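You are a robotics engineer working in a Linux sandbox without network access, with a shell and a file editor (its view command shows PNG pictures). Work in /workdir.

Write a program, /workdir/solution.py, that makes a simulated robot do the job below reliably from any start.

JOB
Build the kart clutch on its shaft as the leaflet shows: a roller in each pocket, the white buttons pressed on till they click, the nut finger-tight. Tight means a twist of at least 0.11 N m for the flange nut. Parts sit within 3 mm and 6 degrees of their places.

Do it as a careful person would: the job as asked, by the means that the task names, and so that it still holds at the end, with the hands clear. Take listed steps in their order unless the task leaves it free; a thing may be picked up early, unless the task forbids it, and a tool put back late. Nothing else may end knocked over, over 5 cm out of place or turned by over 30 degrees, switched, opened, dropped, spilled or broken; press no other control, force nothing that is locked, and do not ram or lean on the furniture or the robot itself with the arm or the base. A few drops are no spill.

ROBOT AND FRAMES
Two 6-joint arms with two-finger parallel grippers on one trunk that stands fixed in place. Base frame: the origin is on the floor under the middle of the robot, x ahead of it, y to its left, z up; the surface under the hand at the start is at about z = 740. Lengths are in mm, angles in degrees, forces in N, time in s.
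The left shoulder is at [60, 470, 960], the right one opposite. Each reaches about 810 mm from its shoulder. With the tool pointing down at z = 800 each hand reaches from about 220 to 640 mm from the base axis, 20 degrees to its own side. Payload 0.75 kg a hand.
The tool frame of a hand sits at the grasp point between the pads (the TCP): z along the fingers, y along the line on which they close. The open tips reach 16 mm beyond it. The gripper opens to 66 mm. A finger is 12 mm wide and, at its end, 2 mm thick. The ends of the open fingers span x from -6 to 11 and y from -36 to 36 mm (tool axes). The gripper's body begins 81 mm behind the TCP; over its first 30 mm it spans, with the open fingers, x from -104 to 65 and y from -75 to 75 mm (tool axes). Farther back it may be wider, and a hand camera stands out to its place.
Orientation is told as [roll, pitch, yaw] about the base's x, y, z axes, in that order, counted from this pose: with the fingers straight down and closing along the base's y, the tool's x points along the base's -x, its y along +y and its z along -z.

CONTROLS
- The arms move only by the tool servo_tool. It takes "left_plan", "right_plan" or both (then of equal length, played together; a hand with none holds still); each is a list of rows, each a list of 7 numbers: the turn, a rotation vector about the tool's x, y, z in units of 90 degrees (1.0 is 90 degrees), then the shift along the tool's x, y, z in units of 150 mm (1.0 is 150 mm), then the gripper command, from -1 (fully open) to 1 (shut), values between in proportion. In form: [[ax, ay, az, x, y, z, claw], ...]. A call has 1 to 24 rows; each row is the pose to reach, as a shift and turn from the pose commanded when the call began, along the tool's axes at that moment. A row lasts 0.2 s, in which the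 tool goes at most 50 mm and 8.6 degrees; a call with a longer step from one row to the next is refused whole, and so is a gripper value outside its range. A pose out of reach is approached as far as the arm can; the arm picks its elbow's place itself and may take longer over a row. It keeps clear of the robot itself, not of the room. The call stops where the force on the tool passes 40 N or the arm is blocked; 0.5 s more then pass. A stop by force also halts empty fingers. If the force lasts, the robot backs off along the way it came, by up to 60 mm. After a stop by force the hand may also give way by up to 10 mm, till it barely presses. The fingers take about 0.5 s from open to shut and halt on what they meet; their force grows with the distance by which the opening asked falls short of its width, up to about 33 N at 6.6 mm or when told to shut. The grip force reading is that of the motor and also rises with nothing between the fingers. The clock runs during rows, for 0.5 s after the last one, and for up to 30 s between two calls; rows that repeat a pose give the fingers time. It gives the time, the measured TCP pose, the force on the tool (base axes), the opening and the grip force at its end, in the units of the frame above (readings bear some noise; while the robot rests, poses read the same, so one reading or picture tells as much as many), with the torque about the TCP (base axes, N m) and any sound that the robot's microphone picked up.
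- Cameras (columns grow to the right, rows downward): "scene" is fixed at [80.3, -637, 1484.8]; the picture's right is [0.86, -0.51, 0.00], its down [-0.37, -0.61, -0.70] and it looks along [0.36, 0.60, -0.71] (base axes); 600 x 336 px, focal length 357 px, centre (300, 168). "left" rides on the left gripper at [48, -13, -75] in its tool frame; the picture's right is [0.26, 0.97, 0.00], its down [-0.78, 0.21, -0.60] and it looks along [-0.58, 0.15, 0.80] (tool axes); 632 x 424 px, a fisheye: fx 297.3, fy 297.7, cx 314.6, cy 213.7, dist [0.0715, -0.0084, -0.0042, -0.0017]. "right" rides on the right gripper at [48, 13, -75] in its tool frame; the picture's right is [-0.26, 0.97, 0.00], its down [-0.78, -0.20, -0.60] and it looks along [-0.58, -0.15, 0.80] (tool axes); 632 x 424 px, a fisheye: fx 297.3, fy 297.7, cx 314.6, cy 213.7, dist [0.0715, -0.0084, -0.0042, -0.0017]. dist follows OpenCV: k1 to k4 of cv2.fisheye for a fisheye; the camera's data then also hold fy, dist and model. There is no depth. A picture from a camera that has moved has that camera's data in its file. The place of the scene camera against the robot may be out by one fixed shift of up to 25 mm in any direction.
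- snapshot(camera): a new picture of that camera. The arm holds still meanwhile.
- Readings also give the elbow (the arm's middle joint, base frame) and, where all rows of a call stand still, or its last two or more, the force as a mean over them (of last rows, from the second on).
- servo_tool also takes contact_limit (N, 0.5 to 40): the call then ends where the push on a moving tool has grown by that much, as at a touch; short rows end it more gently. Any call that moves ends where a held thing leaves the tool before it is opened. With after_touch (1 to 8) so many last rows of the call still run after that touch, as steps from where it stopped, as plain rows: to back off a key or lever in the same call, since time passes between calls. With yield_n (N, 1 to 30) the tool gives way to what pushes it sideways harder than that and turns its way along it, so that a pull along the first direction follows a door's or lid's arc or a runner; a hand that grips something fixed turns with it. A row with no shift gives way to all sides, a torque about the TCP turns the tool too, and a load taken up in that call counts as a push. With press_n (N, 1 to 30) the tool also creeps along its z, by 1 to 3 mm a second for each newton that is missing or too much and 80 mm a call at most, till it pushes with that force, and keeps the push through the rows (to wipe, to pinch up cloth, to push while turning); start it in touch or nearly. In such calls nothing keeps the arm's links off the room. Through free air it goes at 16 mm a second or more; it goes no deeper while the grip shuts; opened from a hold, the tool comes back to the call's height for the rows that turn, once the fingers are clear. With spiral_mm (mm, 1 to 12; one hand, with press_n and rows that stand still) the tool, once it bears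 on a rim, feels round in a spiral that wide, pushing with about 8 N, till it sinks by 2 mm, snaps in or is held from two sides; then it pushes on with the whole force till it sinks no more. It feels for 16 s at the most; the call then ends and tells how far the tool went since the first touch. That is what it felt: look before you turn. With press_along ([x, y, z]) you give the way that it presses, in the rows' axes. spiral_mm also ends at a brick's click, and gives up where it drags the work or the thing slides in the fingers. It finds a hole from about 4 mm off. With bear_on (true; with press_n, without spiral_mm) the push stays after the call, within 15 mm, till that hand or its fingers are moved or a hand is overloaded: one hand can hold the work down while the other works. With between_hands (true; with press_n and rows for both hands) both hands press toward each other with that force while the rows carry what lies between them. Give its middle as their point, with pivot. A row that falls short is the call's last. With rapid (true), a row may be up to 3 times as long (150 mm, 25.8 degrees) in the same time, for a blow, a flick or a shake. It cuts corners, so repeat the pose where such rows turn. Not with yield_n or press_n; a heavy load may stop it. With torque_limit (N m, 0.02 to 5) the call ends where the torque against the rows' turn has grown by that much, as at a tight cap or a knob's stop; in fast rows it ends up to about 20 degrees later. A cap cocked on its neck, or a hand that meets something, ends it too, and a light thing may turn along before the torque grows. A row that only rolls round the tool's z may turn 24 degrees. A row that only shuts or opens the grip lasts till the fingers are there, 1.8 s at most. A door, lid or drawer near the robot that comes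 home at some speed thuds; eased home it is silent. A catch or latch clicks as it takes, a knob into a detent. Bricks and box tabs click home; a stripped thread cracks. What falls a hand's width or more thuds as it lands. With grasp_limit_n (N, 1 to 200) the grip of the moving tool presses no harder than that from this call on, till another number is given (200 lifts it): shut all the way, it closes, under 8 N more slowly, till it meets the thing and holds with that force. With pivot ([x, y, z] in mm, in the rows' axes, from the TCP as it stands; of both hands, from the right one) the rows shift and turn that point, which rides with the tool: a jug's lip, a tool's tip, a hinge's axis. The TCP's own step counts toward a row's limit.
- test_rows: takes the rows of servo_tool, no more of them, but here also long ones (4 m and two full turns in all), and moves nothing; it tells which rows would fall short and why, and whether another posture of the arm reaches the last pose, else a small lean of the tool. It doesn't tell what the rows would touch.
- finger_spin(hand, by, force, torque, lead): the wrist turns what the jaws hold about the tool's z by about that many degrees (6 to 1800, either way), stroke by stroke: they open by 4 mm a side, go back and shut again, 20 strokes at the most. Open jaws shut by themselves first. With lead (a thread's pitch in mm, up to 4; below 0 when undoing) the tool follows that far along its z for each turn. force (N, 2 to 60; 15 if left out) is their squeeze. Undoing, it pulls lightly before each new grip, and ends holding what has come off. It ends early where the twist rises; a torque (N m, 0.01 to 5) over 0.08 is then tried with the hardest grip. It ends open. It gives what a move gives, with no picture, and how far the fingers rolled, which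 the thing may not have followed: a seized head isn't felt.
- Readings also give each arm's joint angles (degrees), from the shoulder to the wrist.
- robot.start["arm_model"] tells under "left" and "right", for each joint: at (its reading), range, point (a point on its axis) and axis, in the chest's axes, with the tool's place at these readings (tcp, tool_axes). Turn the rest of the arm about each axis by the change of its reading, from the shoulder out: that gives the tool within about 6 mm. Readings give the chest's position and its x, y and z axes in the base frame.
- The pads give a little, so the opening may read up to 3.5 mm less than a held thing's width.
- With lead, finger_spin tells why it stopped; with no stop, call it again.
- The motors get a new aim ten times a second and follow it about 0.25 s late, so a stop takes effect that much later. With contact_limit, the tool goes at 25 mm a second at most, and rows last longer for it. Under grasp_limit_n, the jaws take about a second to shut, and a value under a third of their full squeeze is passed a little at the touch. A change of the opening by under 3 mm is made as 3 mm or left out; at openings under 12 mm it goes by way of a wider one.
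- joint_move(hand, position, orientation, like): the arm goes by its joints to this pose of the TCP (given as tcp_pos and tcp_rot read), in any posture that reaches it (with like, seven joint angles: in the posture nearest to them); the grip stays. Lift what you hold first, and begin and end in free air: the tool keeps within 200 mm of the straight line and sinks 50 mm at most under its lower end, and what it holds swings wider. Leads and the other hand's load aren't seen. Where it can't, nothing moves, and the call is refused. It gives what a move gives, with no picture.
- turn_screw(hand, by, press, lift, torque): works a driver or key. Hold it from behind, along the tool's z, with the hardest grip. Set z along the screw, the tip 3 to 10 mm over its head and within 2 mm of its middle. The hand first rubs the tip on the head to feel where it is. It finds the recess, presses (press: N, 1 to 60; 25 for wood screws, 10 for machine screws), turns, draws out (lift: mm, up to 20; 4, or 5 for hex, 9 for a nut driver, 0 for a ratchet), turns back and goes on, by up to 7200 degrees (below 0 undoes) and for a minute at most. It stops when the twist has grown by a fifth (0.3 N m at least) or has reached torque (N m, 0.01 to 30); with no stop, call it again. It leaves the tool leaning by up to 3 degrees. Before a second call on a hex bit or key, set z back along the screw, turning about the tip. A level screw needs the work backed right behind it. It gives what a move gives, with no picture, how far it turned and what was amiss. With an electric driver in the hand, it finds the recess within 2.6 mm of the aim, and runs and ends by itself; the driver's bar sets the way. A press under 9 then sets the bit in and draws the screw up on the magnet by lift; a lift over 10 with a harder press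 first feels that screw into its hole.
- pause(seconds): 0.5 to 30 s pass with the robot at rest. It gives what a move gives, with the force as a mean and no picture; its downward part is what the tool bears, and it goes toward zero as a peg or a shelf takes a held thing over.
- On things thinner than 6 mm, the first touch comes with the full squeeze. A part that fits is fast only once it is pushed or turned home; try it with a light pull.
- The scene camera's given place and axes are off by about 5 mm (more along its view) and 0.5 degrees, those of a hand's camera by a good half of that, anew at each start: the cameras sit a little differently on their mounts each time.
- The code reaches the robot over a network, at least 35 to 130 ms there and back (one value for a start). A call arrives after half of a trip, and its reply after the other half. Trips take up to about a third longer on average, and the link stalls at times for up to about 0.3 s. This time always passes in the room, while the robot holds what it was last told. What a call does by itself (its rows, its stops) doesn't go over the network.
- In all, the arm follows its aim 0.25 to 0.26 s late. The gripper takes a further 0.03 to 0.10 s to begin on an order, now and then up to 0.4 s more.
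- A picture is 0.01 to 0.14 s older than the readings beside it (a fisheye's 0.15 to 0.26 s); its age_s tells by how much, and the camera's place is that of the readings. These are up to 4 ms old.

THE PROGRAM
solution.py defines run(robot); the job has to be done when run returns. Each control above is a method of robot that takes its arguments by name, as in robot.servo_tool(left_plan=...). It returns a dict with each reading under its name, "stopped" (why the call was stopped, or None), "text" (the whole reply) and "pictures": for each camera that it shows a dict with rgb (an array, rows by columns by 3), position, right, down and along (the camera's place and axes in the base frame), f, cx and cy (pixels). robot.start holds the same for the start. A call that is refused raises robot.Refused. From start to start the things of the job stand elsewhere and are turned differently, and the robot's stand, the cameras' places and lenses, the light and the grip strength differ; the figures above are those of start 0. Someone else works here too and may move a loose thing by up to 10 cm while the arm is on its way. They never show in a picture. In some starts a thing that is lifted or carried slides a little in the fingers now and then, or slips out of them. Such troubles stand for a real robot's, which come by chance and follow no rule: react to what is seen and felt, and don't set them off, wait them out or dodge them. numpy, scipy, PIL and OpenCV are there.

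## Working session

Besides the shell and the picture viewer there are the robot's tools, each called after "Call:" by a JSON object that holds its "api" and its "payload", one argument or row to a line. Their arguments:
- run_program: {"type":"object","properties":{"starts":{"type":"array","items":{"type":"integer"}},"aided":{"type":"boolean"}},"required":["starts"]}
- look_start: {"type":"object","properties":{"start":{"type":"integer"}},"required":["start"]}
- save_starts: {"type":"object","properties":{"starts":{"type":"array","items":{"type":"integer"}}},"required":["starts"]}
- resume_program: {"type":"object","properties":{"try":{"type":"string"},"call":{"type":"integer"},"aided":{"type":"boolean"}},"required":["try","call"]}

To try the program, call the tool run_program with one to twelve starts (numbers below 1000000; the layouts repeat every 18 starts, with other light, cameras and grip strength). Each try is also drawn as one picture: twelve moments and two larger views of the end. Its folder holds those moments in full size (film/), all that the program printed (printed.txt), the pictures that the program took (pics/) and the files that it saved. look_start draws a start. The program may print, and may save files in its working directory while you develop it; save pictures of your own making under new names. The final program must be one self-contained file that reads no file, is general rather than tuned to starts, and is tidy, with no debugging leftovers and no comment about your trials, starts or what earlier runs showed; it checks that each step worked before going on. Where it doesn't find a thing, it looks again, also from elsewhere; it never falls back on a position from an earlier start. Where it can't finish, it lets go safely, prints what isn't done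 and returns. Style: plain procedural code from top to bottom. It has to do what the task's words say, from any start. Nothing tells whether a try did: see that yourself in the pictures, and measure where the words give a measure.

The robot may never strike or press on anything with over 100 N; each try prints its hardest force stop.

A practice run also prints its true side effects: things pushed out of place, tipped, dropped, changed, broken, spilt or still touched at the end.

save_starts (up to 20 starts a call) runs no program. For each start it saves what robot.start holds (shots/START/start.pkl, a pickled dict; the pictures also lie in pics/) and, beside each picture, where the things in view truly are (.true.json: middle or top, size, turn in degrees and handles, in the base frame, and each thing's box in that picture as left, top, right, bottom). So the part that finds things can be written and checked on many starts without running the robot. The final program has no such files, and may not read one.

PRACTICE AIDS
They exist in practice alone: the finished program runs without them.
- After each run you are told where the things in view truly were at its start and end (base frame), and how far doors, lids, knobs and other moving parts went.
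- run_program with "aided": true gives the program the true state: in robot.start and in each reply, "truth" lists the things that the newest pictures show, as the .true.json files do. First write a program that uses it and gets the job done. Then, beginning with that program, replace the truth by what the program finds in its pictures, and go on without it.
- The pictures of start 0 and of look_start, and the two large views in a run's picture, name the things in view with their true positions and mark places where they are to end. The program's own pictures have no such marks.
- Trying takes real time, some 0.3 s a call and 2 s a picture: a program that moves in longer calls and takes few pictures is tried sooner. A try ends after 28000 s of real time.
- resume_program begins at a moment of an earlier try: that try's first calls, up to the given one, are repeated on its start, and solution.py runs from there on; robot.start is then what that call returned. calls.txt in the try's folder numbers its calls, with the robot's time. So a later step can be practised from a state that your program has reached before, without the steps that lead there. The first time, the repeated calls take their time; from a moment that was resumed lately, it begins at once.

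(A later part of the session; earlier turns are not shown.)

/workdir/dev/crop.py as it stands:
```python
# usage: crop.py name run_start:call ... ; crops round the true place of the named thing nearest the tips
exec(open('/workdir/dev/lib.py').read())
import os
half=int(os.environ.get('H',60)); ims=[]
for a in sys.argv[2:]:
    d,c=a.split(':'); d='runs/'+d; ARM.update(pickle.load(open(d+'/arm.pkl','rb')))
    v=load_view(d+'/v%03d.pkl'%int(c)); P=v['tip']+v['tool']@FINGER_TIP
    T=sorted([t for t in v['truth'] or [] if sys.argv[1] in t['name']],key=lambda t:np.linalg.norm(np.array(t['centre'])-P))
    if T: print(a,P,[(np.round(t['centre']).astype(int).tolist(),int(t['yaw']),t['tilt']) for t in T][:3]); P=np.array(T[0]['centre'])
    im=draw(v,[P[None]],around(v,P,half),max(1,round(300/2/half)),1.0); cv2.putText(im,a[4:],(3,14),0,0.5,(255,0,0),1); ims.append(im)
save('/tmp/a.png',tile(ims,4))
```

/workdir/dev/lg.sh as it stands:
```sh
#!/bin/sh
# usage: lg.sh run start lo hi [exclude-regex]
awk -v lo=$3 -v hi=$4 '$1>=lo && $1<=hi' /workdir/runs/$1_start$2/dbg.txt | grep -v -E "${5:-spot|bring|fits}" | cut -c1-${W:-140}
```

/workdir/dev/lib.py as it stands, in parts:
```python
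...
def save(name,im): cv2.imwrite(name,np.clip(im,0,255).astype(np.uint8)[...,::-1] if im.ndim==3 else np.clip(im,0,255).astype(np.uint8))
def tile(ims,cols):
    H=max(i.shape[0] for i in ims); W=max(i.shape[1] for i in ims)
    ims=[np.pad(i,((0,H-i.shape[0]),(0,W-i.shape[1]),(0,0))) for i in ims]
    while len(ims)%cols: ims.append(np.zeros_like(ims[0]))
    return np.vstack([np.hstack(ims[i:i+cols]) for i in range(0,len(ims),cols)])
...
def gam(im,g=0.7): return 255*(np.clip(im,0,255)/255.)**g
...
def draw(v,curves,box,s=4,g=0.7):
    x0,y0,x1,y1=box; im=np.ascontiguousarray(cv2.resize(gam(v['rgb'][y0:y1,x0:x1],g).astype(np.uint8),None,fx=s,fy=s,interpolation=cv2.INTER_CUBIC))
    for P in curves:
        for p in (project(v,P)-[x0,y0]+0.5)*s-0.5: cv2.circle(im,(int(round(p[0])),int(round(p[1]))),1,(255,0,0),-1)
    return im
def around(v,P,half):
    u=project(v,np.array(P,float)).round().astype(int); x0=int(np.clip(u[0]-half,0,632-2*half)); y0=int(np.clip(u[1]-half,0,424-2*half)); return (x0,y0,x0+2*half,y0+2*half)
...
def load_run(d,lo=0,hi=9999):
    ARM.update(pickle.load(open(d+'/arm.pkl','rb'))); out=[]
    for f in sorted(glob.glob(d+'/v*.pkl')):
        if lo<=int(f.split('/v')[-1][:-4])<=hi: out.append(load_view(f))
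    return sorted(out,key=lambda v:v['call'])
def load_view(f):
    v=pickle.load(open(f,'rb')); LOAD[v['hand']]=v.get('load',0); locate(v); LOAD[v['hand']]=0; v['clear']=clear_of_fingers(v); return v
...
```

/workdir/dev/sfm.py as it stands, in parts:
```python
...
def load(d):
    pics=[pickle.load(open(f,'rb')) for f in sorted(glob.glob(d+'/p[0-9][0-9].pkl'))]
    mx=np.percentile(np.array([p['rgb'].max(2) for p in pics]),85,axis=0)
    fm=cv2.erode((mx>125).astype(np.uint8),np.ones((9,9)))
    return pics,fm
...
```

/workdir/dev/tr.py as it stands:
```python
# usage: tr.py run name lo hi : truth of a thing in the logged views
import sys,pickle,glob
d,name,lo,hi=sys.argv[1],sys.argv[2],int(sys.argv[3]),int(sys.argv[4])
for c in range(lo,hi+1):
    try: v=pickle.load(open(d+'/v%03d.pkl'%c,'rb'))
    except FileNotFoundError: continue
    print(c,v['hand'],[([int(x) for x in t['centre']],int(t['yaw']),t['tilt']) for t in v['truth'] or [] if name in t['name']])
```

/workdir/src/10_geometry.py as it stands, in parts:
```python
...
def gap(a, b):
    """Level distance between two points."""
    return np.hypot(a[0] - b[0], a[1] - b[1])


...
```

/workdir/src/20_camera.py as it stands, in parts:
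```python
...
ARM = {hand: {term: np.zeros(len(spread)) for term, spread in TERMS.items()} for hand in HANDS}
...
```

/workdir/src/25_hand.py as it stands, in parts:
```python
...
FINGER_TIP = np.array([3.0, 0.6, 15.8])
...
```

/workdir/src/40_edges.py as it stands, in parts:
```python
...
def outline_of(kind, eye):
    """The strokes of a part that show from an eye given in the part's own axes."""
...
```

```bash
cd /workdir && grep -n -E 'beside|not click' runs/024_start*/dbg.txt; dev/lg.sh 024 9 375 400 'pocket|fits|hole'; dev/lg.sh 024 14 395 440 'pocket|fits|hole' | head -40
```

```text
runs/024_start10/dbg.txt:319:501 SETBACK the button does not click
runs/024_start10/dbg.txt:388:597 SETBACK the button stands beside its pin
runs/024_start14/dbg.txt:349:496 SETBACK the button stands beside its pin
runs/024_start9/dbg.txt:263:398 SETBACK the button stands beside its pin
379 regrip [ 1.7 -0.3  0.9] 16.00 0.59 0.42
382 regrip [ 0.  -0.2 -2. ] 0.73 0.49 0.47
382 sheave [ 1.6 -0.4  0. ] -0.20 0.61
386 bring 4 [ 0.2 -0.8 -0.2]
387 sink 15.20 6.20 [ -1.2  -1.3 -13.4] [-1.9 -1.1  4.4]
388 sink 13.36 5.50 [ -0.6  -1.2 -13.5] [-3.3 -2.2  3.9]
392 felt [  0.8  -0.5 -10.1] [ 1.4  0.7 -2. ]
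393 sink 10.11 5.50 [-1.1 -0.4 -7.1] [-2.2 -0.9  1.9]
394 sink 7.07 9.07 [-3.  -1.  -2.4] [1.1 0.2 3.1]
395 sink 2.43 5.50 [-2.4 -0.3 -2.4] [-2.6 -1.7  3.4]
396 sink 2.44 5.50 [-2.2 -0.3 -2.4] [ 0.6 -0.3  3.6]
398 sheave [ 1.  -0.9  0. ] 7.06 0.58
398 on pin [-4.3  3.5 -1.6]
398 SETBACK the button stands beside its pin
399 sheave [ 0.4 -0.5  0. ] 0.90 0.64
399 ## done button cpu 2 t 944.50
399 == button right 3.53 False 93/10 -59/10
404 sight button [-0.  -3.8  0. ] 170.81 0.49 1.00
404 == button right 2.04 True 102/35 -180/-55
407 sight button [-0.9  2.5  0. ] 3.58 0.57 1.00
409 bring 1 [0.  0.3 0.4]
410 down [ 0.6 -0.6  0.6] [-4.8 -1.8  2.4]
411 gripped [ 0.7 -0.7  0.5] 12.00
413 in hand [ 0.2 -0.1  0. ] 0.59
417 regrip [ 0.3 -0.  -0.3] 0.72 0.59 0.59
417 sheave [-2.5 -1.   0. ] -0.19 0.47
418 bring 1 [-0.2 -0.1  0.8]
419 sink 14.19 5.50 [-0.   0.2 -8.5] [-0.9 -1.2  1.6]
420 sink 8.45 5.50 [-0.1  0.2 -3.4] [-0.9 -1.8  1.7]
421 sink 3.41 5.50 [-1.1 -1.2  0.2] [-2.9 -3.8  5.1]
423 sheave [-3.1 -0.5  0. ] -0.45 0.41
423 on pin [-1.7 -0.4  1. ]
424 press 4.00 [-0.1 -0.8  0.6] [-2.1 -1.9  8.7]
425 press 8.00 [-0.2 -1.3  1.1] [ 0.4  0.3 10.8]
426 press 12.00 [ 0.  -0.8  2.1] [ 0.  -1.3 15.5]
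427 press 16.00 [-0.5 -1.6  2.4] [ 0.6 -0.7 20.6]
428   !! servo_tool None heard: snap
428 press 20.00 [-0.3 -1.3  3.4] [ 0.6 -0.9 22.2]
435 sheave [-0.2 -1.3  0. ] 1.01 0.55
435 ## done button cpu 2 t 1021.80
435 == button right 3.64 False -6/20 -60/20
439 sight button [ 1.  -0.8  0. ] 1.20 0.68 1.00
```

```bash
cd /workdir && grep -h -E 'on pin' runs/024_start*/dbg.txt | awk '{printf "%s | ", $0}' | sed 's/on pin//g'; echo; for s in 4 6 7 8 9 10 12 14 15 16 17 19; do awk -v s=$s '/== button/{f=0;on=1} /felt/{f++} /on pin/{printf "%s:%d ",s,f}' runs/024_start$s/dbg.txt; done
```

```text
457  [-0.1 -1.2  0.7] | 488  [ 0.2 -1.5  1.1] | 539  [ 0.  -1.4  2.1] | 597  [ -3.5 -10.8  -1.3] | 635  [-0.9  0.1  2.6] | 415  [ 0.7 -1.5  1.1] | 386  [ 0.5 -1.   1.1] | 423  [-1.7 -0.4  1. ] | 496  [ 6.6  2.2 -1.8] | 572  [-1.  -1.1  0.1] | 493  [ 2.  -2.5 -2.2] | 547  [-1.5  0.4  1.6] | 584  [-0.6 -2.7  1.7] | 436  [ 1.4 -1.1  0.8] | 490  [ 0.2 -0.9 -0.3] | 540  [-0.3  0.5 -1.2] | 433  [-0.9 -0.2  0.1] | 467  [-0.9 -1.1 -1.1] | 519  [-0.4  0.5 -1.2] | 450  [-1.8 -0.8  1.5] | 480  [-0.9 -1.1  0.2] | 511  [-0.3 -0.5  1.5] | 444  [-1.  -0.7  1.8] | 485  [-2.  -0.4  2.3] | 539  [-0.6 -0.8 -0.2] | 392  [ 1.1 -1.5  1.9] | 424  [-1.6 -0.3  1.2] | 498  [0.2 0.8 0.7] | 398  [-4.3  3.5 -1.6] | 523  [ 0.6 -1.1  1.9] | 578  [-0.9  0.3  2.6] | 
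6:1 6:0 6:0 7:0 8:0 8:0 9:1 9:1 9:0 10:0 10:0 10:0 10:2 10:0 12:0 14:0 14:0 14:0 14:0 15:0 15:0 15:0 16:0 16:0 16:0 17:0 17:0 17:0 19:0 19:0 19:0 
```

```bash
cd /workdir && dev/lg.sh 024 14 470 497 'pocket|fits'; dev/lg.sh 024 10 474 501 'pocket|fits|press'| tail -16; dev/lg.sh 024 10 488 501 | grep press | tail -3; dev/lg.sh 024 10 570 597 'pocket|fits|press' | tail -18; ls runs/024_start14/v4[6-9]*
```

```text
470   hole 0.24 0.30 0.36
470 sight button [ 1.2 -4.3  0. ] 5.49 0.36 1.00
472 bring 1 [-0.2  0.3 -0.3]
473 down [0.7 0.2 0. ] [-2.  -1.7  1.9]
474 gripped [ 0.2 -0.6 -0.4] 11.50
476 in hand [1.  0.4 0. ] 0.35
481 regrip [ 2.7 -0.5  0.6] 15.64 0.51 0.32
484 regrip [-0.1 -0.1  0.3] 0.71 0.50 0.49
484 sheave [ 1.  -1.7  0. ] 2.05 0.58
491 bring 6 [2.7 0.4 3. ]
492 sink 11.99 5.50 [ 0.9  0.6 -5.3] [-2.9 -1.9  2.1]
493 sink 5.35 7.35 [-2.4  1.  -3.2] [-4.2 -4.1  7.1]
494 sink 3.18 5.50 [-2.5  0.7 -2.9] [-3.1 -3.   5.7]
496 sheave [ 0.6 -2.1  0. ] 13.56 0.60
496 on pin [ 6.6  2.2 -1.8]
496 SETBACK the button stands beside its pin
474   hole 0.01 0.48 0.54
474 sight button [ 2.4 -0.1  0. ] 7.00 0.54 1.00
475 bring 0 [ 0.5 -0.1 -0.3]
476 down [-0.1 -0.6 -0.5] [-2.9 -4.6  3.9]
477 gripped [ 0.  -0.4 -0.6] 12.00
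479 in hand [-0.2 -0.   0. ] 0.45
483 regrip [ 1.7 -0.2 -2.8] 0.95 0.50 0.49
483 sheave [0.7 1.2 0. ] -0.32 0.67
484 bring 1 [ 0.   0.2 -0.7]
485 sink 15.72 6.72 [ 0.8  0.4 -7.4] [-2.8 -1.4  1.6]
486 sink 7.41 9.41 [ 0.6 -0.   0.7] [-4.  -2.1  2.7]
488 sheave [0.  0.9 0. ] -1.27 0.65
488 on pin [ 0.2 -1.5  1.1]
501 SETBACK the button does not click
498 press 39.76 [-2.5  2.6  6.6] [ 2.   2.  34.2]
499 press 42.35 [-2.3  3.3  9.6] [ 3.3  2.6 36.3]
500 press 43.69 [-2.3  3.3  9.8] [ 3.6  2.8 39.3]
570 gripped [ 0.  -0.7 -0.5] 11.80
572 in hand [-1.2 -0.1  0. ] 0.55
577 regrip [ 3.   0.2 -0.6] 4.65 0.52 0.37
580 regrip [ 2.9 -0.   0.9] 16.00 0.53 0.57
580 sheave [-0.9  0.4  0. ] 0.20 0.47
582 bring 2 [ 0.3 -0.2  0.2]
583 sink 14.83 5.83 [ -0.5  -2.4 -13.7] [-2.6 -3.2  5.1]
587 felt [ -1.   -4.8 -14.4] [ 2.   2.9 -0. ]
588 sink 14.40 5.50 [ -0.   -3.5 -13.9] [-2.4 -2.4  4.5]
593 felt [ 0.5 -3.1 -8.3] [ 0.1  0.  -1.7]
594 sink 8.31 5.50 [ 0.6 -1.5 -2.9] [-2.5 -3.6  3.1]
595 sink 2.92 5.50 [-0.7 -4.2 -2.1] [-0.5  1.3  4.6]
597 sheave [-1.  -0.6  0. ] 6.42 0.44
597 on pin [ -3.5 -10.8  -1.3]
597 SETBACK the button stands beside its pin
runs/024_start14/v461.pkl
runs/024_start14/v464.pkl
runs/024_start14/v467.pkl
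runs/024_start14/v470.pkl
runs/024_start14/v476.pkl
runs/024_start14/v481.pkl
runs/024_start14/v484.pkl
runs/024_start14/v496.pkl
```

```bash
cd /workdir && cat > dev/sh.py <<'E'
# usage: sh.py run_start:call ... ; crops round the held part (or tips) with its modelled outline
exec(open('/workdir/dev/lib.py').read())
import os
half=int(os.environ.get('H',60)); ims=[]; cols=int(os.environ.get('C',4))
for a in sys.argv[1:]:
    d,c=a.split(':'); d='runs/'+d.replace('_','_start'); ARM.update(pickle.load(open(d+'/arm.pkl','rb')))
    v=load_view(d+'/v%03d.pkl'%int(c)); C=[]; P=v['tip']+v['tool']@FINGER_TIP
    if v.get('held'):
        k,p,R=v['held']; C=[outline_of(k,(v['eye']-p)@R)[:,0]@R.T+p] if not os.environ.get('N') else []
        T=[t for t in v['truth'] or [] if gap(t['centre'],p)<20 and abs(t['centre'][2]-p[2])<35]; print(a,k,p,'tilt %.0f'%np.degrees(np.arccos(R[2,2])),[(t['name'],t['centre'],t['tilt']) for t in T if k.split()[-1] in t['name']])
    im=draw(v,C,around(v,P,half),max(1,round(1200/cols/2/half)),0.85) if half else np.ascontiguousarray(gam(v['rgb']).astype(np.uint8))
    cv2.putText(im,a,(3,14),0,0.5,(255,0,0),1); ims.append(im)
save('/tmp/a.png',tile(ims,cols if half else 2))
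E
H=50 python3 dev/sh.py 024_9:375 024_9:379 024_9:382 024_9:398 024_14:476 024_14:481 024_14:484 024_14:496 024_10:572 024_10:577 024_10:580 024_10:597 024_10:474 024_10:479 024_10:483 024_10:488 2>&1 | tail -20; ls runs/024_start9/v37*
```

```text
Traceback (most recent call last):
  File "/workdir/dev/sh.py", line 7, in <module>
    v=load_view(d+'/v%03d.pkl'%int(c)); C=[]; P=v['tip']+v['tool']@FINGER_TIP
  File "<string>", line 63, in load_view
FileNotFoundError: [Errno 2] No such file or directory: 'runs/024_start9/v375.pkl'
runs/024_start9/v374.pkl
runs/024_start9/v379.pkl
```

```bash
cd /workdir && H=50 python3 dev/sh.py 024_9:374 024_9:379 024_9:382 024_9:398 024_14:476 024_14:481 024_14:484 024_14:496 024_10:572 024_10:577 024_10:580 024_10:597 024_10:474 024_10:479 024_10:483 024_10:488 2>&1 | tail -20
```

```text
024_9:379 button [535.03 -88.57 857.86] tilt 0 [('slide button', [532.0, -92.0, 854.0], 5)]
024_9:382 button [535.28 -90.84 856.48] tilt 0 [('slide button', [532.0, -97.0, 853.0], 17)]
024_9:398 button [537.26 -89.58 841.62] tilt 1 [('slide button', [535.0, -95.0, 838.0], 16)]
024_14:481 button [ 497.15 -148.09  858.12] tilt 0 [('slide button', [495.0, -150.0, 851.0], 5)]
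024_14:484 button [ 495.49 -149.91  858.15] tilt 0 [('slide button', [494.0, -157.0, 850.0], 16)]
024_14:496 button [ 502.91 -151.63  841.85] tilt 1 [('slide button', [501.0, -158.0, 834.0], 17)]
024_10:577 button [462.3  -83.38 856.08] tilt 0 [('slide button', [467.0, -85.0, 853.0], 3)]
024_10:580 button [459.87 -79.77 858.44] tilt 0 [('slide button', [463.0, -81.0, 853.0], 1)]
024_10:597 button [461.64 -73.48 841.3 ] tilt 1 [('slide button', [467.0, -74.0, 836.0], 1)]
024_10:483 button [532.83 -95.16 857.81] tilt 0 [('slide button', [534.0, -97.0, 860.0], 3)]
024_10:488 button [532.23 -93.49 838.9 ] tilt 0 [('slide button', [535.0, -96.0, 841.0], 3)]
```

View /tmp/a.png

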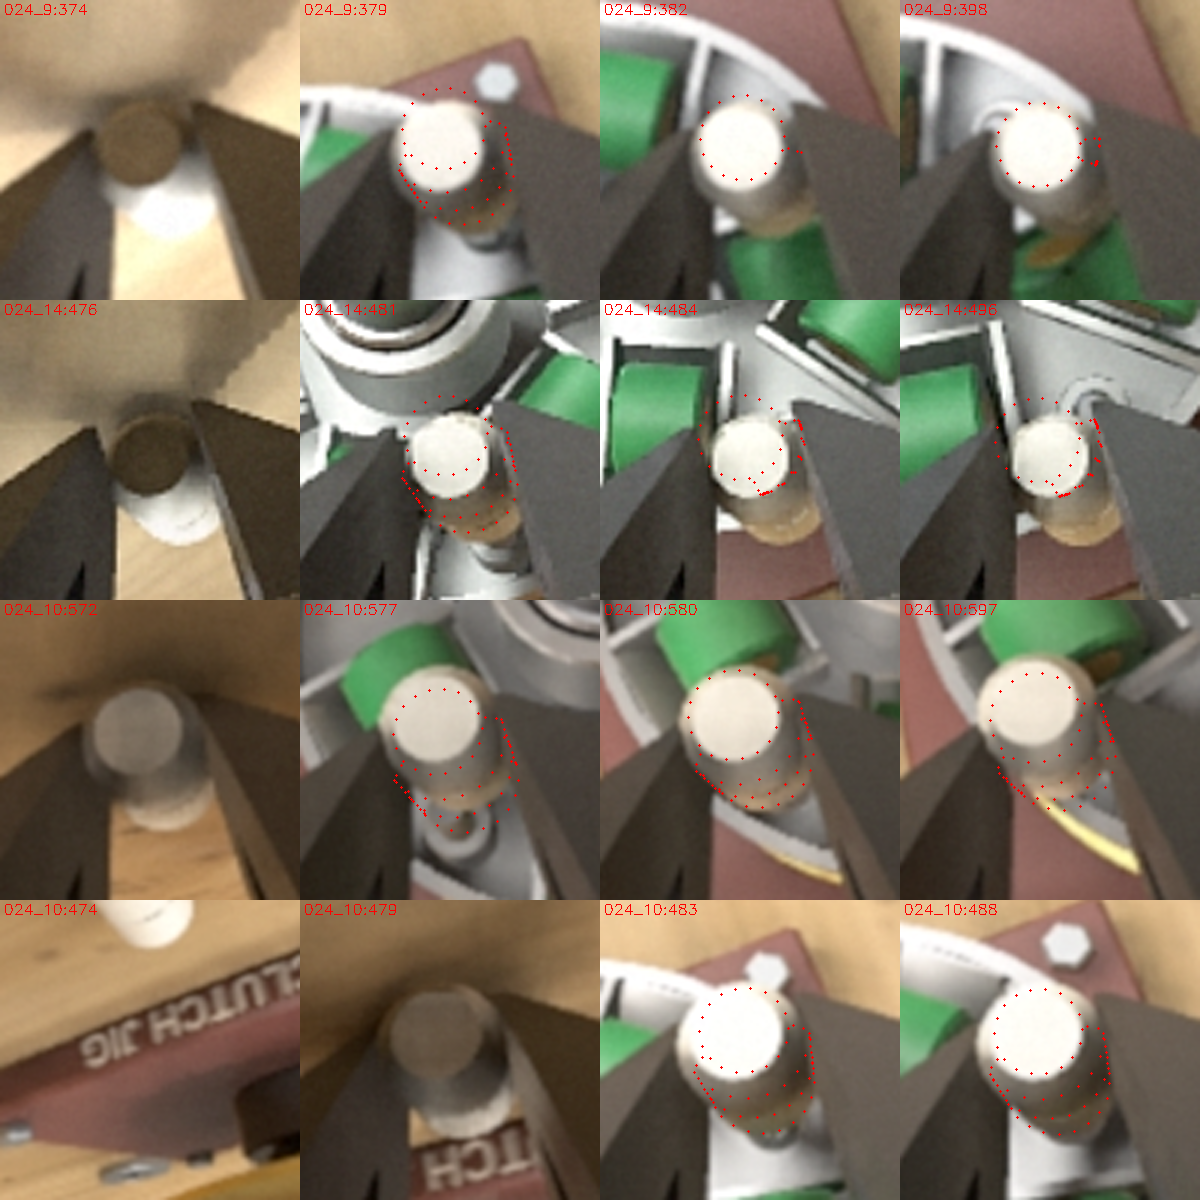

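```bash
cd /workdir && W=200 dev/lg.sh 024 17 604 645 'pocket|fits' | head -30; echo; W=200 dev/lg.sh 024 15 400 416 'pocket|fits'; python3 dev/tr.py runs/024_start15 roller 403 414 | cut -c1-330; grep -n -B6 -A3 -E '!!.*(force|N\b)' runs/024_start16/dbg.txt | cut -c1-200 | head -40
```

```text
606 sight nut [-1.1 -0.8  0. ] 2.95 0.63 0.28
607 bring 0 [ 0.4  0.2 -0. ]
608 down [ 0.2 -0.6 -0.1] [-0.4 -0.   1.7]
609 gripped [ 0.3 -0.8 -0.2] 17.90
611 in hand [ 0.8 -0.1  0. ] 0.61
615 regrip [ 0.6 -0.   6.8] -1.96 0.62 0.37
618 regrip [ 0.1 -0.1  1.5] 3.02 0.62 0.58
625 bring 6 [ 0.  -0.7 -1.5]
626 sink 11.54 9.54 [-2.1 -2.  -6. ] [-1.2 -1.1  0.5]
627 sink 5.99 5.50 [-1.4 -2.2 -5.4] [-6.4 -6.9  1.6]
628 sink 5.44 5.50 [-1.9 -1.9 -4.7] [-5.6 -6.   1.9]
629 sink 4.72 5.50 [-2.5 -3.5 -3.8] [3.9 4.3 9. ]
632 nut on [5.  6.3 0.4] [7.2 7.8 1.3]
633 stroke 0 [-3.6 -2.4 -0.6] [1.  0.1 2.9] [-0.1, 0.05, 0.09] 17.90
637 bring 2 [-0.3  1.  -0.8]
639 SETBACK the nut slipped out of the fingers

400 bring 0 [-0.2 -0.9 -0.8]
403 down [-0.6  1.1 -0.8] [ 1.9 -3.9 -2.4]
404 gripped [-0.3  1.5 -1. ] 11.80
406 in hand [-0.4  0.2  0. ] 0.33
410 regrip [ 5.4 -0.1  2.9] 7.49 0.45 0.31
413 regrip [ 4.2  0.1 -2. ] -4.92 0.28 0.16
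413 SETBACK the roller has shifted too far in the fingers
406 left [([479, 22, 827], -62, 90), ([531, -11, 827], -3, 90), ([513, 20, 827], 57, 90), ([279, -79, 749], -120, 89), ([462, -8, 827], -3, 90), ([477, -37, 827], 58, 90), ([505, -189, 746], -102, 0)]
410 left [([479, 22, 827], -62, 90), ([531, -11, 827], -3, 90), ([513, 20, 827], 57, 90), ([510, -46, 848], -55, 89), ([462, -8, 827], -3, 90), ([477, -37, 827], 58, 90)]
413 left [([479, 22, 827], -62, 90), ([531, -11, 827], -3, 90), ([513, 20, 827], 57, 90), ([510, -41, 849], -61, 90), ([462, -8, 827], -3, 90), ([477, -37, 827], 58, 90)]
399-606 bring 0 [-0.2  0.4 -0.4]
400-607 down [ 1.  -0.3  0.8] [-0.8 -0.8  1.3]
401-608 gripped [ 0.8 -0.5  0.9] 17.90
402-610 in hand [ 0.4 -0.1  0. ] 0.61
403-613 regrip [-1.2 -0.  -0.6] -6.55 0.66 0.56
404-614 bring 1 [-0.3  0.3 -0.7]
405:615   !! servo_tool stopped in row 9 (right hand): the force on the tool passed its limit at 40 N (the readings are from after the stop); the commanded pose is now the measured one stops so far: 1
406-615 sink 10.67 8.67 [ 0.7 -1.3 -4.2] [-1.8 -1.   2.5]
407:616   !! servo_tool None stops so far: 1, the hardest at 40 N
408-616 sink 4.23 5.50 [ 0.4 -1.3 -4.4] [-1.7 -0.1 -0.9]
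409:617   !! servo_tool None stops so far: 1, the hardest at 40 N
410-617 sink 4.36 5.50 [ 0.4 -1.4 -4.2] [-0.7  0.8  0.9]
411:618   !! servo_tool None stops so far: 1, the hardest at 40 N
412-618 sink 4.23 5.50 [ 0.3 -1.3 -4.2] [-4.  -2.2  1.6]
413:619   !! servo_tool None stops so far: 1, the hardest at 40 N
414:620   !! servo_tool None stops so far: 1, the hardest at 40 N
415:621   !! servo_tool None stops so far: 1, the hardest at 40 N
416-621 nut on [1.1 3.1 1.7] [-1.3 -0.8  0.8]
417:622   !! servo_tool None stops so far: 1, the hardest at 40 N
418:623   !! servo_tool None stops so far: 1, the hardest at 40 N
419-623 stroke 0 [-0.1  1.4 -1. ] [ 1.1  0.7 -1.8] [0.02, -0.02, 0.09] 18.20
420:624   !! servo_tool None stops so far: 1, the hardest at 40 N
421:625   !! servo_tool None stops so far: 1, the hardest at 40 N
422:626   !! servo_tool None stops so far: 1, the hardest at 40 N
423:627   !! servo_tool None stops so far: 1, the hardest at 40 N
424:628   !! servo_tool None stops so far: 1, the hardest at 40 N
425:629   !! servo_tool None stops so far: 1, the hardest at 40 N
426-629 bring 3 [-1.1 -0.7  0.2]
427:630   !! servo_tool None stops so far: 1, the hardest at 40 N
428:631   !! servo_tool None stops so far: 1, the hardest at 40 N
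429:632   !! servo_tool None stops so far: 1, the hardest at 40 N
430-632 stroke 120 [-1.1  2.2  0.5] [ 2.6  0.7 -2.5] [-0.01, -0.16, 0.06] 17.90
431:633   !! servo_tool None stops so far: 1, the hardest at 40 N
432:634   !! servo_tool None stops so far: 1, the hardest at 40 N
433:635   !! servo_tool None stops so far: 1, the hardest at 40 N
434-635 bring 0 [0.7 0.2 0.6]
435:636   !! servo_tool None stops so far: 1, the hardest at 40 N
436:637   !! servo_tool None stops so far: 1, the hardest at 40 N
437:638   !! servo_tool None stops so far: 1, the hardest at 40 N
438-638 stroke 240 [-0.1  1.6  1.3] [ 3.   1.1 -0.3] [0.02, 0.07, 0.06] 17.90
```

```bash
cd /workdir && for s in 4 6 7 8 9 10 12 14 15 16 17 19; do awk -v s=$s '/== button.*False/{g=$7" "$8" "$6} /put down/{p=$0; w=1} /sight button/{if(w){print s, g, "|", p, "|", $0; w=0}} /== (roller|nut|washer|idler|spacer|fixed|sliding|ramp)/{w=0}' runs/024_start$s/dbg.txt; done | cut -c1-150
```

```text
6 -38/0 30/0 False | 513 put down [-0.3  2.2  0.8] | 522 sight button [ 3.  -2.5  0. ] 1.61 0.39 1.00
8 58/0 59/0 False | 447 put down [ 1.3 -1.1  0.1] | 456 sight button [-3.  -1.9  0. ] 176.41 0.57 1.00
8 -7/40 -20/40 False | 471 put down [-1.  -0.7 -0.6] | 480 sight button [-0.5 -1.6  0. ] 6.21 0.50 1.00
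9 49/35 20/35 False | 109 put down [-1.3 -0.3  0.1] | 116 sight button [0.5 0.2 0. ] 2.26 0.40 1.00
9 49/35 20/35 False | 407 put down [1.7 1.7 1.1] | 420 sight button [  9.9 -10.8   0. ] 30.19 0.10 0.00
9 -19/-10 120/-10 False | 451 put down [-1.1  0.1  0.1] | 457 sight button [ 3.3 -6.8  0. ] 4.26 0.33 1.00
9 23/-25 -40/-25 False | 492 put down [-2.1  0.1 -0.6] | 499 sight button [1.1 2.2 0. ] 12.02 0.40 1.00
9 42/0 -59/0 False | 551 put down [-0.3 -0.5  0.3] | 559 sight button [-1.3  2.4  0. ] 2.35 0.37 1.00
10  | 511 put down [-1.6 -2.3 -1.6] | 522 sight button [ 3.2 -4.   0. ] 1.04 0.48 1.00
10 107/0 120/0 False | 606 put down [-4.5 -4.2 -3.7] | 617 sight button [-2.2  7.6  0. ] 0.69 0.43 1.00
14 -6/20 -60/20 False | 450 put down [1.  2.1 0.3] | 458 sight button [ -2.1 -10.    0. ] 22.55 0.33 0.77
14 0/-25 -59/-25 False | 505 put down [ 1.3  0.4 -0. ] | 516 sight button [-12.3 -14.4   0. ] 89.73 0.14 0.00
14 5/-25 -59/-25 False | 545 put down [ 1.  -1.2  0.3] | 553 sight button [-1.4  0.5  0. ] 1.54 0.42 1.00
15 14/10 140/10 False | 522 put down [-2.4  0.5 -1. ] | 531 sight button [2.5 2.1 0. ] 5.54 0.54 1.00
16 -81/0 30/0 False | 466 put down [-3.5 -3.  -0.7] | 473 sight button [-0.6 -4.2  0. ] 7.84 0.35 1.00
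16 -8/0 -60/0 False | 516 put down [-5.  -5.5  0.1] | 524 sight button [-1. -3.  0.] 3.33 0.34 1.00
17 35/28 60/28 False | 495 put down [-1.3 -1.1  0.7] | 502 sight button [-1.2 -0.7  0. ] 3.86 0.51 1.00
19 45/28 -60/28 False | 120 put down [2.5 1.3 0.2] | 127 sight button [-1.3  0.1  0. ] 3.56 0.41 1.00
```

```bash
cd /workdir && H=75 python3 dev/sh.py 024_17:611 024_17:615 024_17:618 024_16:613 024_15:406 024_15:410 024_15:413 024_15:436; dev/lg.sh 024 15 385 402 'pocket|fits'; python3 dev/tr.py runs/024_start15 roller 250 403 | grep -o -E '^[0-9]+|\[2[0-9][0-9], -?[0-9]+, 74[0-9]\]' | tr '\n' ' '; grep -h ' regrip' runs/024_start*/dbg.txt | wc -l;  grep -H ' regrip' runs/024_start*/dbg.txt | sed 's/runs.024_start//;s/.dbg.txt//' | awk '{if ($(NF-1)>1.3*$NF) print}'
```

```text
024_17:615 nut [444.26 -13.64 875.6 ] tilt 0 [('flange nut', [445.0, -10.0, 874.0], 9)]
024_17:618 nut [445.68 -13.97 877.61] tilt 0 [('flange nut', [446.0, -11.0, 883.0], 10)]
024_16:613 nut [ 447.82 -159.43  873.48] tilt 1 [('flange nut', [446.0, -162.0, 880.0], 1)]
024_15:410 roller [507.07 -42.7  847.37] tilt 90 [('roller weight', [510.0, -46.0, 848.0], 89)]
024_15:413 roller [506.34 -36.74 842.93] tilt 90 [('roller weight', [510.0, -41.0, 849.0], 90)]
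387 put down [-1.2  2.4 -1.7]
390 == roller left 0.95 True 60/-25 -62/35
396 sight roller [3.7 7.  0. ] 0.26 0.54 1.00
396 == roller left 0.95 True 60/-25 -62/35
399 sight roller [-0.4  0.8  0. ] 0.45 0.52 1.00
400 bring 0 [-0.2 -0.9 -0.8]
252 [271, -74, 749] 263 [271, -74, 749] 267 [271, -74, 749] 272 [271, -74, 749] 277 [271, -74, 749] 287 [271, -74, 749] 293 [271, -74, 749] 296 [271, -74, 749] 302 [271, -76, 749] 305 317 322 328 332 344 348 353 357 360 371 374 382 396 [278, -78, 749] 399 [278, -78, 749] 182
10:577 regrip [ 3.   0.2 -0.6] 4.65 0.52 0.37
14:481 regrip [ 2.7 -0.5  0.6] 15.64 0.51 0.32
15:357 regrip [-3.4 -0.1  4.5] -2.35 0.54 0.37
15:410 regrip [ 5.4 -0.1  2.9] 7.49 0.45 0.31
15:413 regrip [ 4.2  0.1 -2. ] -4.92 0.28 0.16
15:479 regrip [-4.2 -0.1  0.4] -2.63 0.43 0.28
15:612 regrip [1.4 0.1 2.9] -0.02 0.59 0.26
16:244 regrip [-0.7 -0.   4.9] -0.69 0.54 0.35
17:615 regrip [ 0.6 -0.   6.8] -1.96 0.62 0.37
7:125 regrip [-1.6 -0.2  2.6] -1.39 0.51 0.36
8:223 regrip [ 3.8 -0.   6.5] 0.64 0.48 0.21
9:379 regrip [ 1.7 -0.3  0.9] 16.00 0.59 0.42
```

View /tmp/a.png

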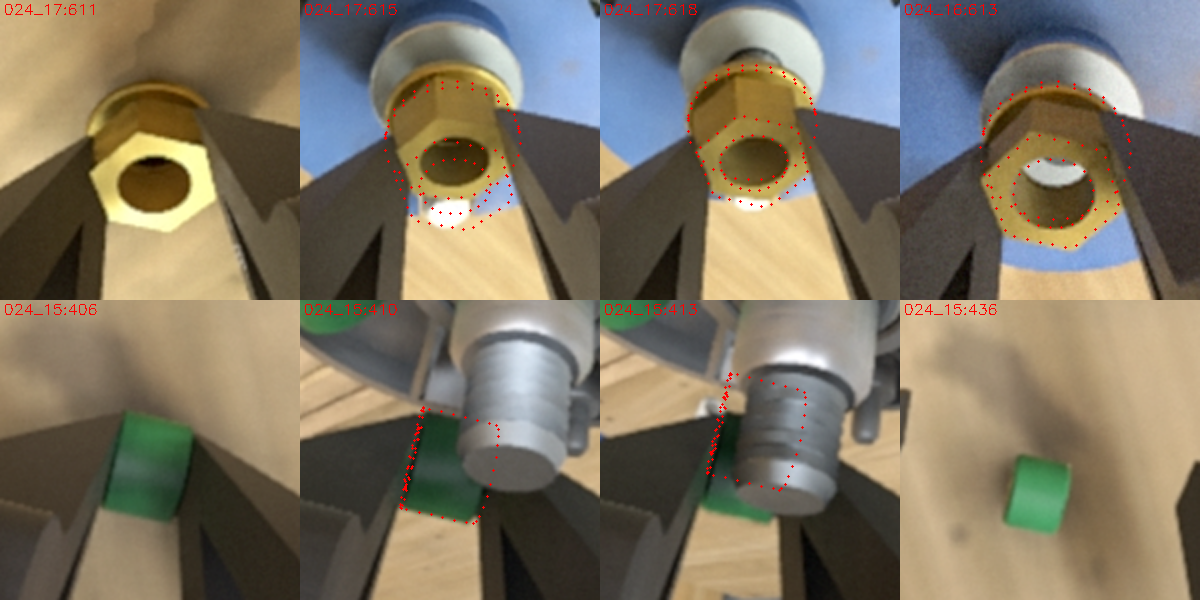

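```bash
cd /workdir
grep -h 'nut on' runs/02[34]_start*/dbg.txt; cat dev/tplan.py; cat dev/tfind.py; python3 - <<'E'
import json,glob
for s in range(18):
    T={}
    for f in glob.glob('/workdir/shots/%d/pics/*.true.json'%s):
        d=json.load(open(f)); d=d if isinstance(d,list) else d.get('things',d)
        for t in d: T[t['name'],tuple(t['centre'])]=t
    jig=[t for t in T.values() if 'jig' in t['name'] or 'shaft' in t['name']]
    c=jig[0]['centre']
    print(s,[int(x) for x in c[:2]],[(t['name'][:6],int(t['centre'][0]-c[0]),int(t['centre'][1]-c[1])) for t in T.values() if t not in jig and abs(t['centre'][0]-c[0])<125 and abs(t['centre'][1]-c[1])<135 and 'roller w' not in t['name']])
E
```

```text
726 nut on [ 0.4  0.1 -1.4] [-4.4 -4.1  2.3]
651 nut on [ 1.3 -0.6  1.3] [-2.9 -2.3  4.3]
621 nut on [1.1 3.1 1.7] [-1.3 -0.8  0.8]
632 nut on [5.  6.3 0.4] [7.2 7.8 1.3]
599 nut on [ 0.5 -1.5  0.5] [ 3.2  2.8 -1.1]
662 nut on [ 0.2 -0.1  0.5] [ 4.  -4.2  0.9]
exec(open('/workdir/dev/lib.py').read()); exec(open('/workdir/src/90_run.py').read())
def dbg(*a): pass
def lean_of(R): return '%d'%(np.degrees(np.arcsin(np.clip(-R[2,0],-1,1))))
def lean(R): return int(round(np.degrees(np.arctan2(R[2,0]*1,-R[2,2]))))
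out=[]
def carry_out(robot,t,p):
    k=t['kind']; o='%s:%s%.1f%s'%(k[:3],p['hand'][0].upper(),p['cost'],'' if p['direct'] else '>')
    if p['cost']>2.2 or not p['direct']: out.append(o)
    if not np.isfinite(p['cost']): out.append('at %s yaw %d'%((t['position']-WORK['axis'])[:2].round(),azimuth(t['turn'][:,2]))); p['direct']=True; p['goal']=seats_for(k)[0]
    t['position'],t['turn']=p['goal']; t['fitted']=p['direct']
    if p['direct'] and k in SHEAVE_PLACES: t['angle']=min(SHEAVE_PLACES[k][2],key=lambda a:gap(sheave_place(k,a),t['position']))
def take(robot,hand,hub,grip): return False
def inspect_sheave(robot,hand):
    import inspect; a=inspect.stack()[1].frame.f_locals['angle']; out.append('turn%d'%a); move_sheave(sheave()['position'],rot_z(a)@sheave()['turn'])
if __name__=='__main__':
  for d in (sys.argv[1:] or SURV):
    ARM.update(pickle.load(open(d+'/arm.pkl','rb'))); W,T=pickle.load(open(d+'/world.pkl','rb')); WORK.update(W); THINGS[:]=T; map_ground(); t0=time.time(); out.clear()
    for _ in range(50):
        if not still_to_fit() or not loose(still_to_fit()[0]): break
        advance(None,still_to_fit()[0])
    print(d[-7:],'%.0fs'%(time.time()-t0),*out,still_to_fit(),flush=True)
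exec(open('/workdir/dev/lib.py').read())
NAME={'shaft spacer':'spacer','idler bushing':'idler','roller weight':'roller','thick washer':'washer','slide button':'button','flange nut':'nut'}
for d in (sys.argv[1:] or SURV):
    V=load_run(d)[:16]; T=truths(V); THINGS.clear(); t=time.time()
    for h in HANDS: ARM[h].pop('wood',None)
    ok=find_bench(V); map_ground(); WORK["rests"]=[]; find_parts(V); t=time.time()-t
    A=[];B=[];rows=[]
    for th in THINGS:
        c=[x for x in T if NAME.get(x['name'],x['name'])==th['kind']]
        x=min(c,key=lambda x:gap(x['centre'],th['position'])); rows.append((th,x))
        if gap(x['centre'],th['position'])<25: A.append(complex(*th['position'][:2])); B.append(complex(*x['centre'][:2]))
    A=np.array(A);B=np.array(B); r=np.sum((B-B.mean())*np.conj(A-A.mean())); r/=abs(r); f=lambda p:(complex(*p[:2])-A.mean())*r+B.mean()
    bad=[]
    for th,x in rows:
        e=abs(f(th['position'])-complex(*x['centre'][:2])); k=th['kind']
        dy={'button':lambda:wrap(azimuth(th['turn'][:,2])-x['yaw'],180),'roller':lambda:wrap(azimuth(th['turn'][:,2])-x['yaw']-90,180),'ramp plate':lambda:wrap(azimuth(th['turn'][:,0])-x['yaw'],120),'sliding sheave':lambda:wrap(azimuth(th['turn'][:,0])-x['yaw'],120),'nut':lambda:wrap(azimuth(th['turn'][:,0])-x['yaw'],60)}.get(k,lambda:0)()
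        if e>2.5 or abs(dy)>10 or th['score']<0.2: bad.append('%s %.1f/%d s%.2f'%(k[:7],e,dy,th['score']))
    a=f(WORK['axis']); print(d[-7:],ok,len(THINGS),'%.0fs'%t,'shaft %.0f %.0f L%.0f R%.0f'%(a.real,a.imag,abs(a-(60+470j)),abs(a-(60-470j))),'leaf',int(WORK['leaflet'].sum()),bad)
    pickle.dump((WORK,THINGS),open(d+'/world.pkl','wb'))
0 [565, 206] [('slidin', -96, 112)]
1 [388, -214] [('idler ', 8, -67), ('ramp p', -117, -37)]
2 [556, -149] [('thick ', 31, 60), ('slide ', -17, -80), ('slide ', -35, 60)]
3 [365, 81] [('idler ', -87, 85), ('flange', 110, -90)]
4 [439, 174] [('idler ', 21, -70)]
5 [449, -14] [('idler ', 108, -32)]
6 [314, 99] [('slide ', -7, -96)]
7 [379, 76] [('fixed ', -10, 130), ('flange', -76, -91)]
8 [562, 82] []
9 [358, -119] []
10 [268, -4] [('slide ', 102, -84)]
11 [355, -49] [('slide ', 8, -77), ('flange', 68, 83)]
12 [276, -2] [('slide ', 77, 87), ('slide ', 26, -73)]
13 [383, -50] [('slide ', 112, -122)]
14 [593, -293] [('thick ', -6, -85), ('slide ', 53, -13), ('roller', -115, -24)]
15 [414, 147] []
16 [356, -51] [('fixed ', 102, 89)]
17 [478, 279] [('fixed ', 13, -131), ('slidin', -120, 78)]
```

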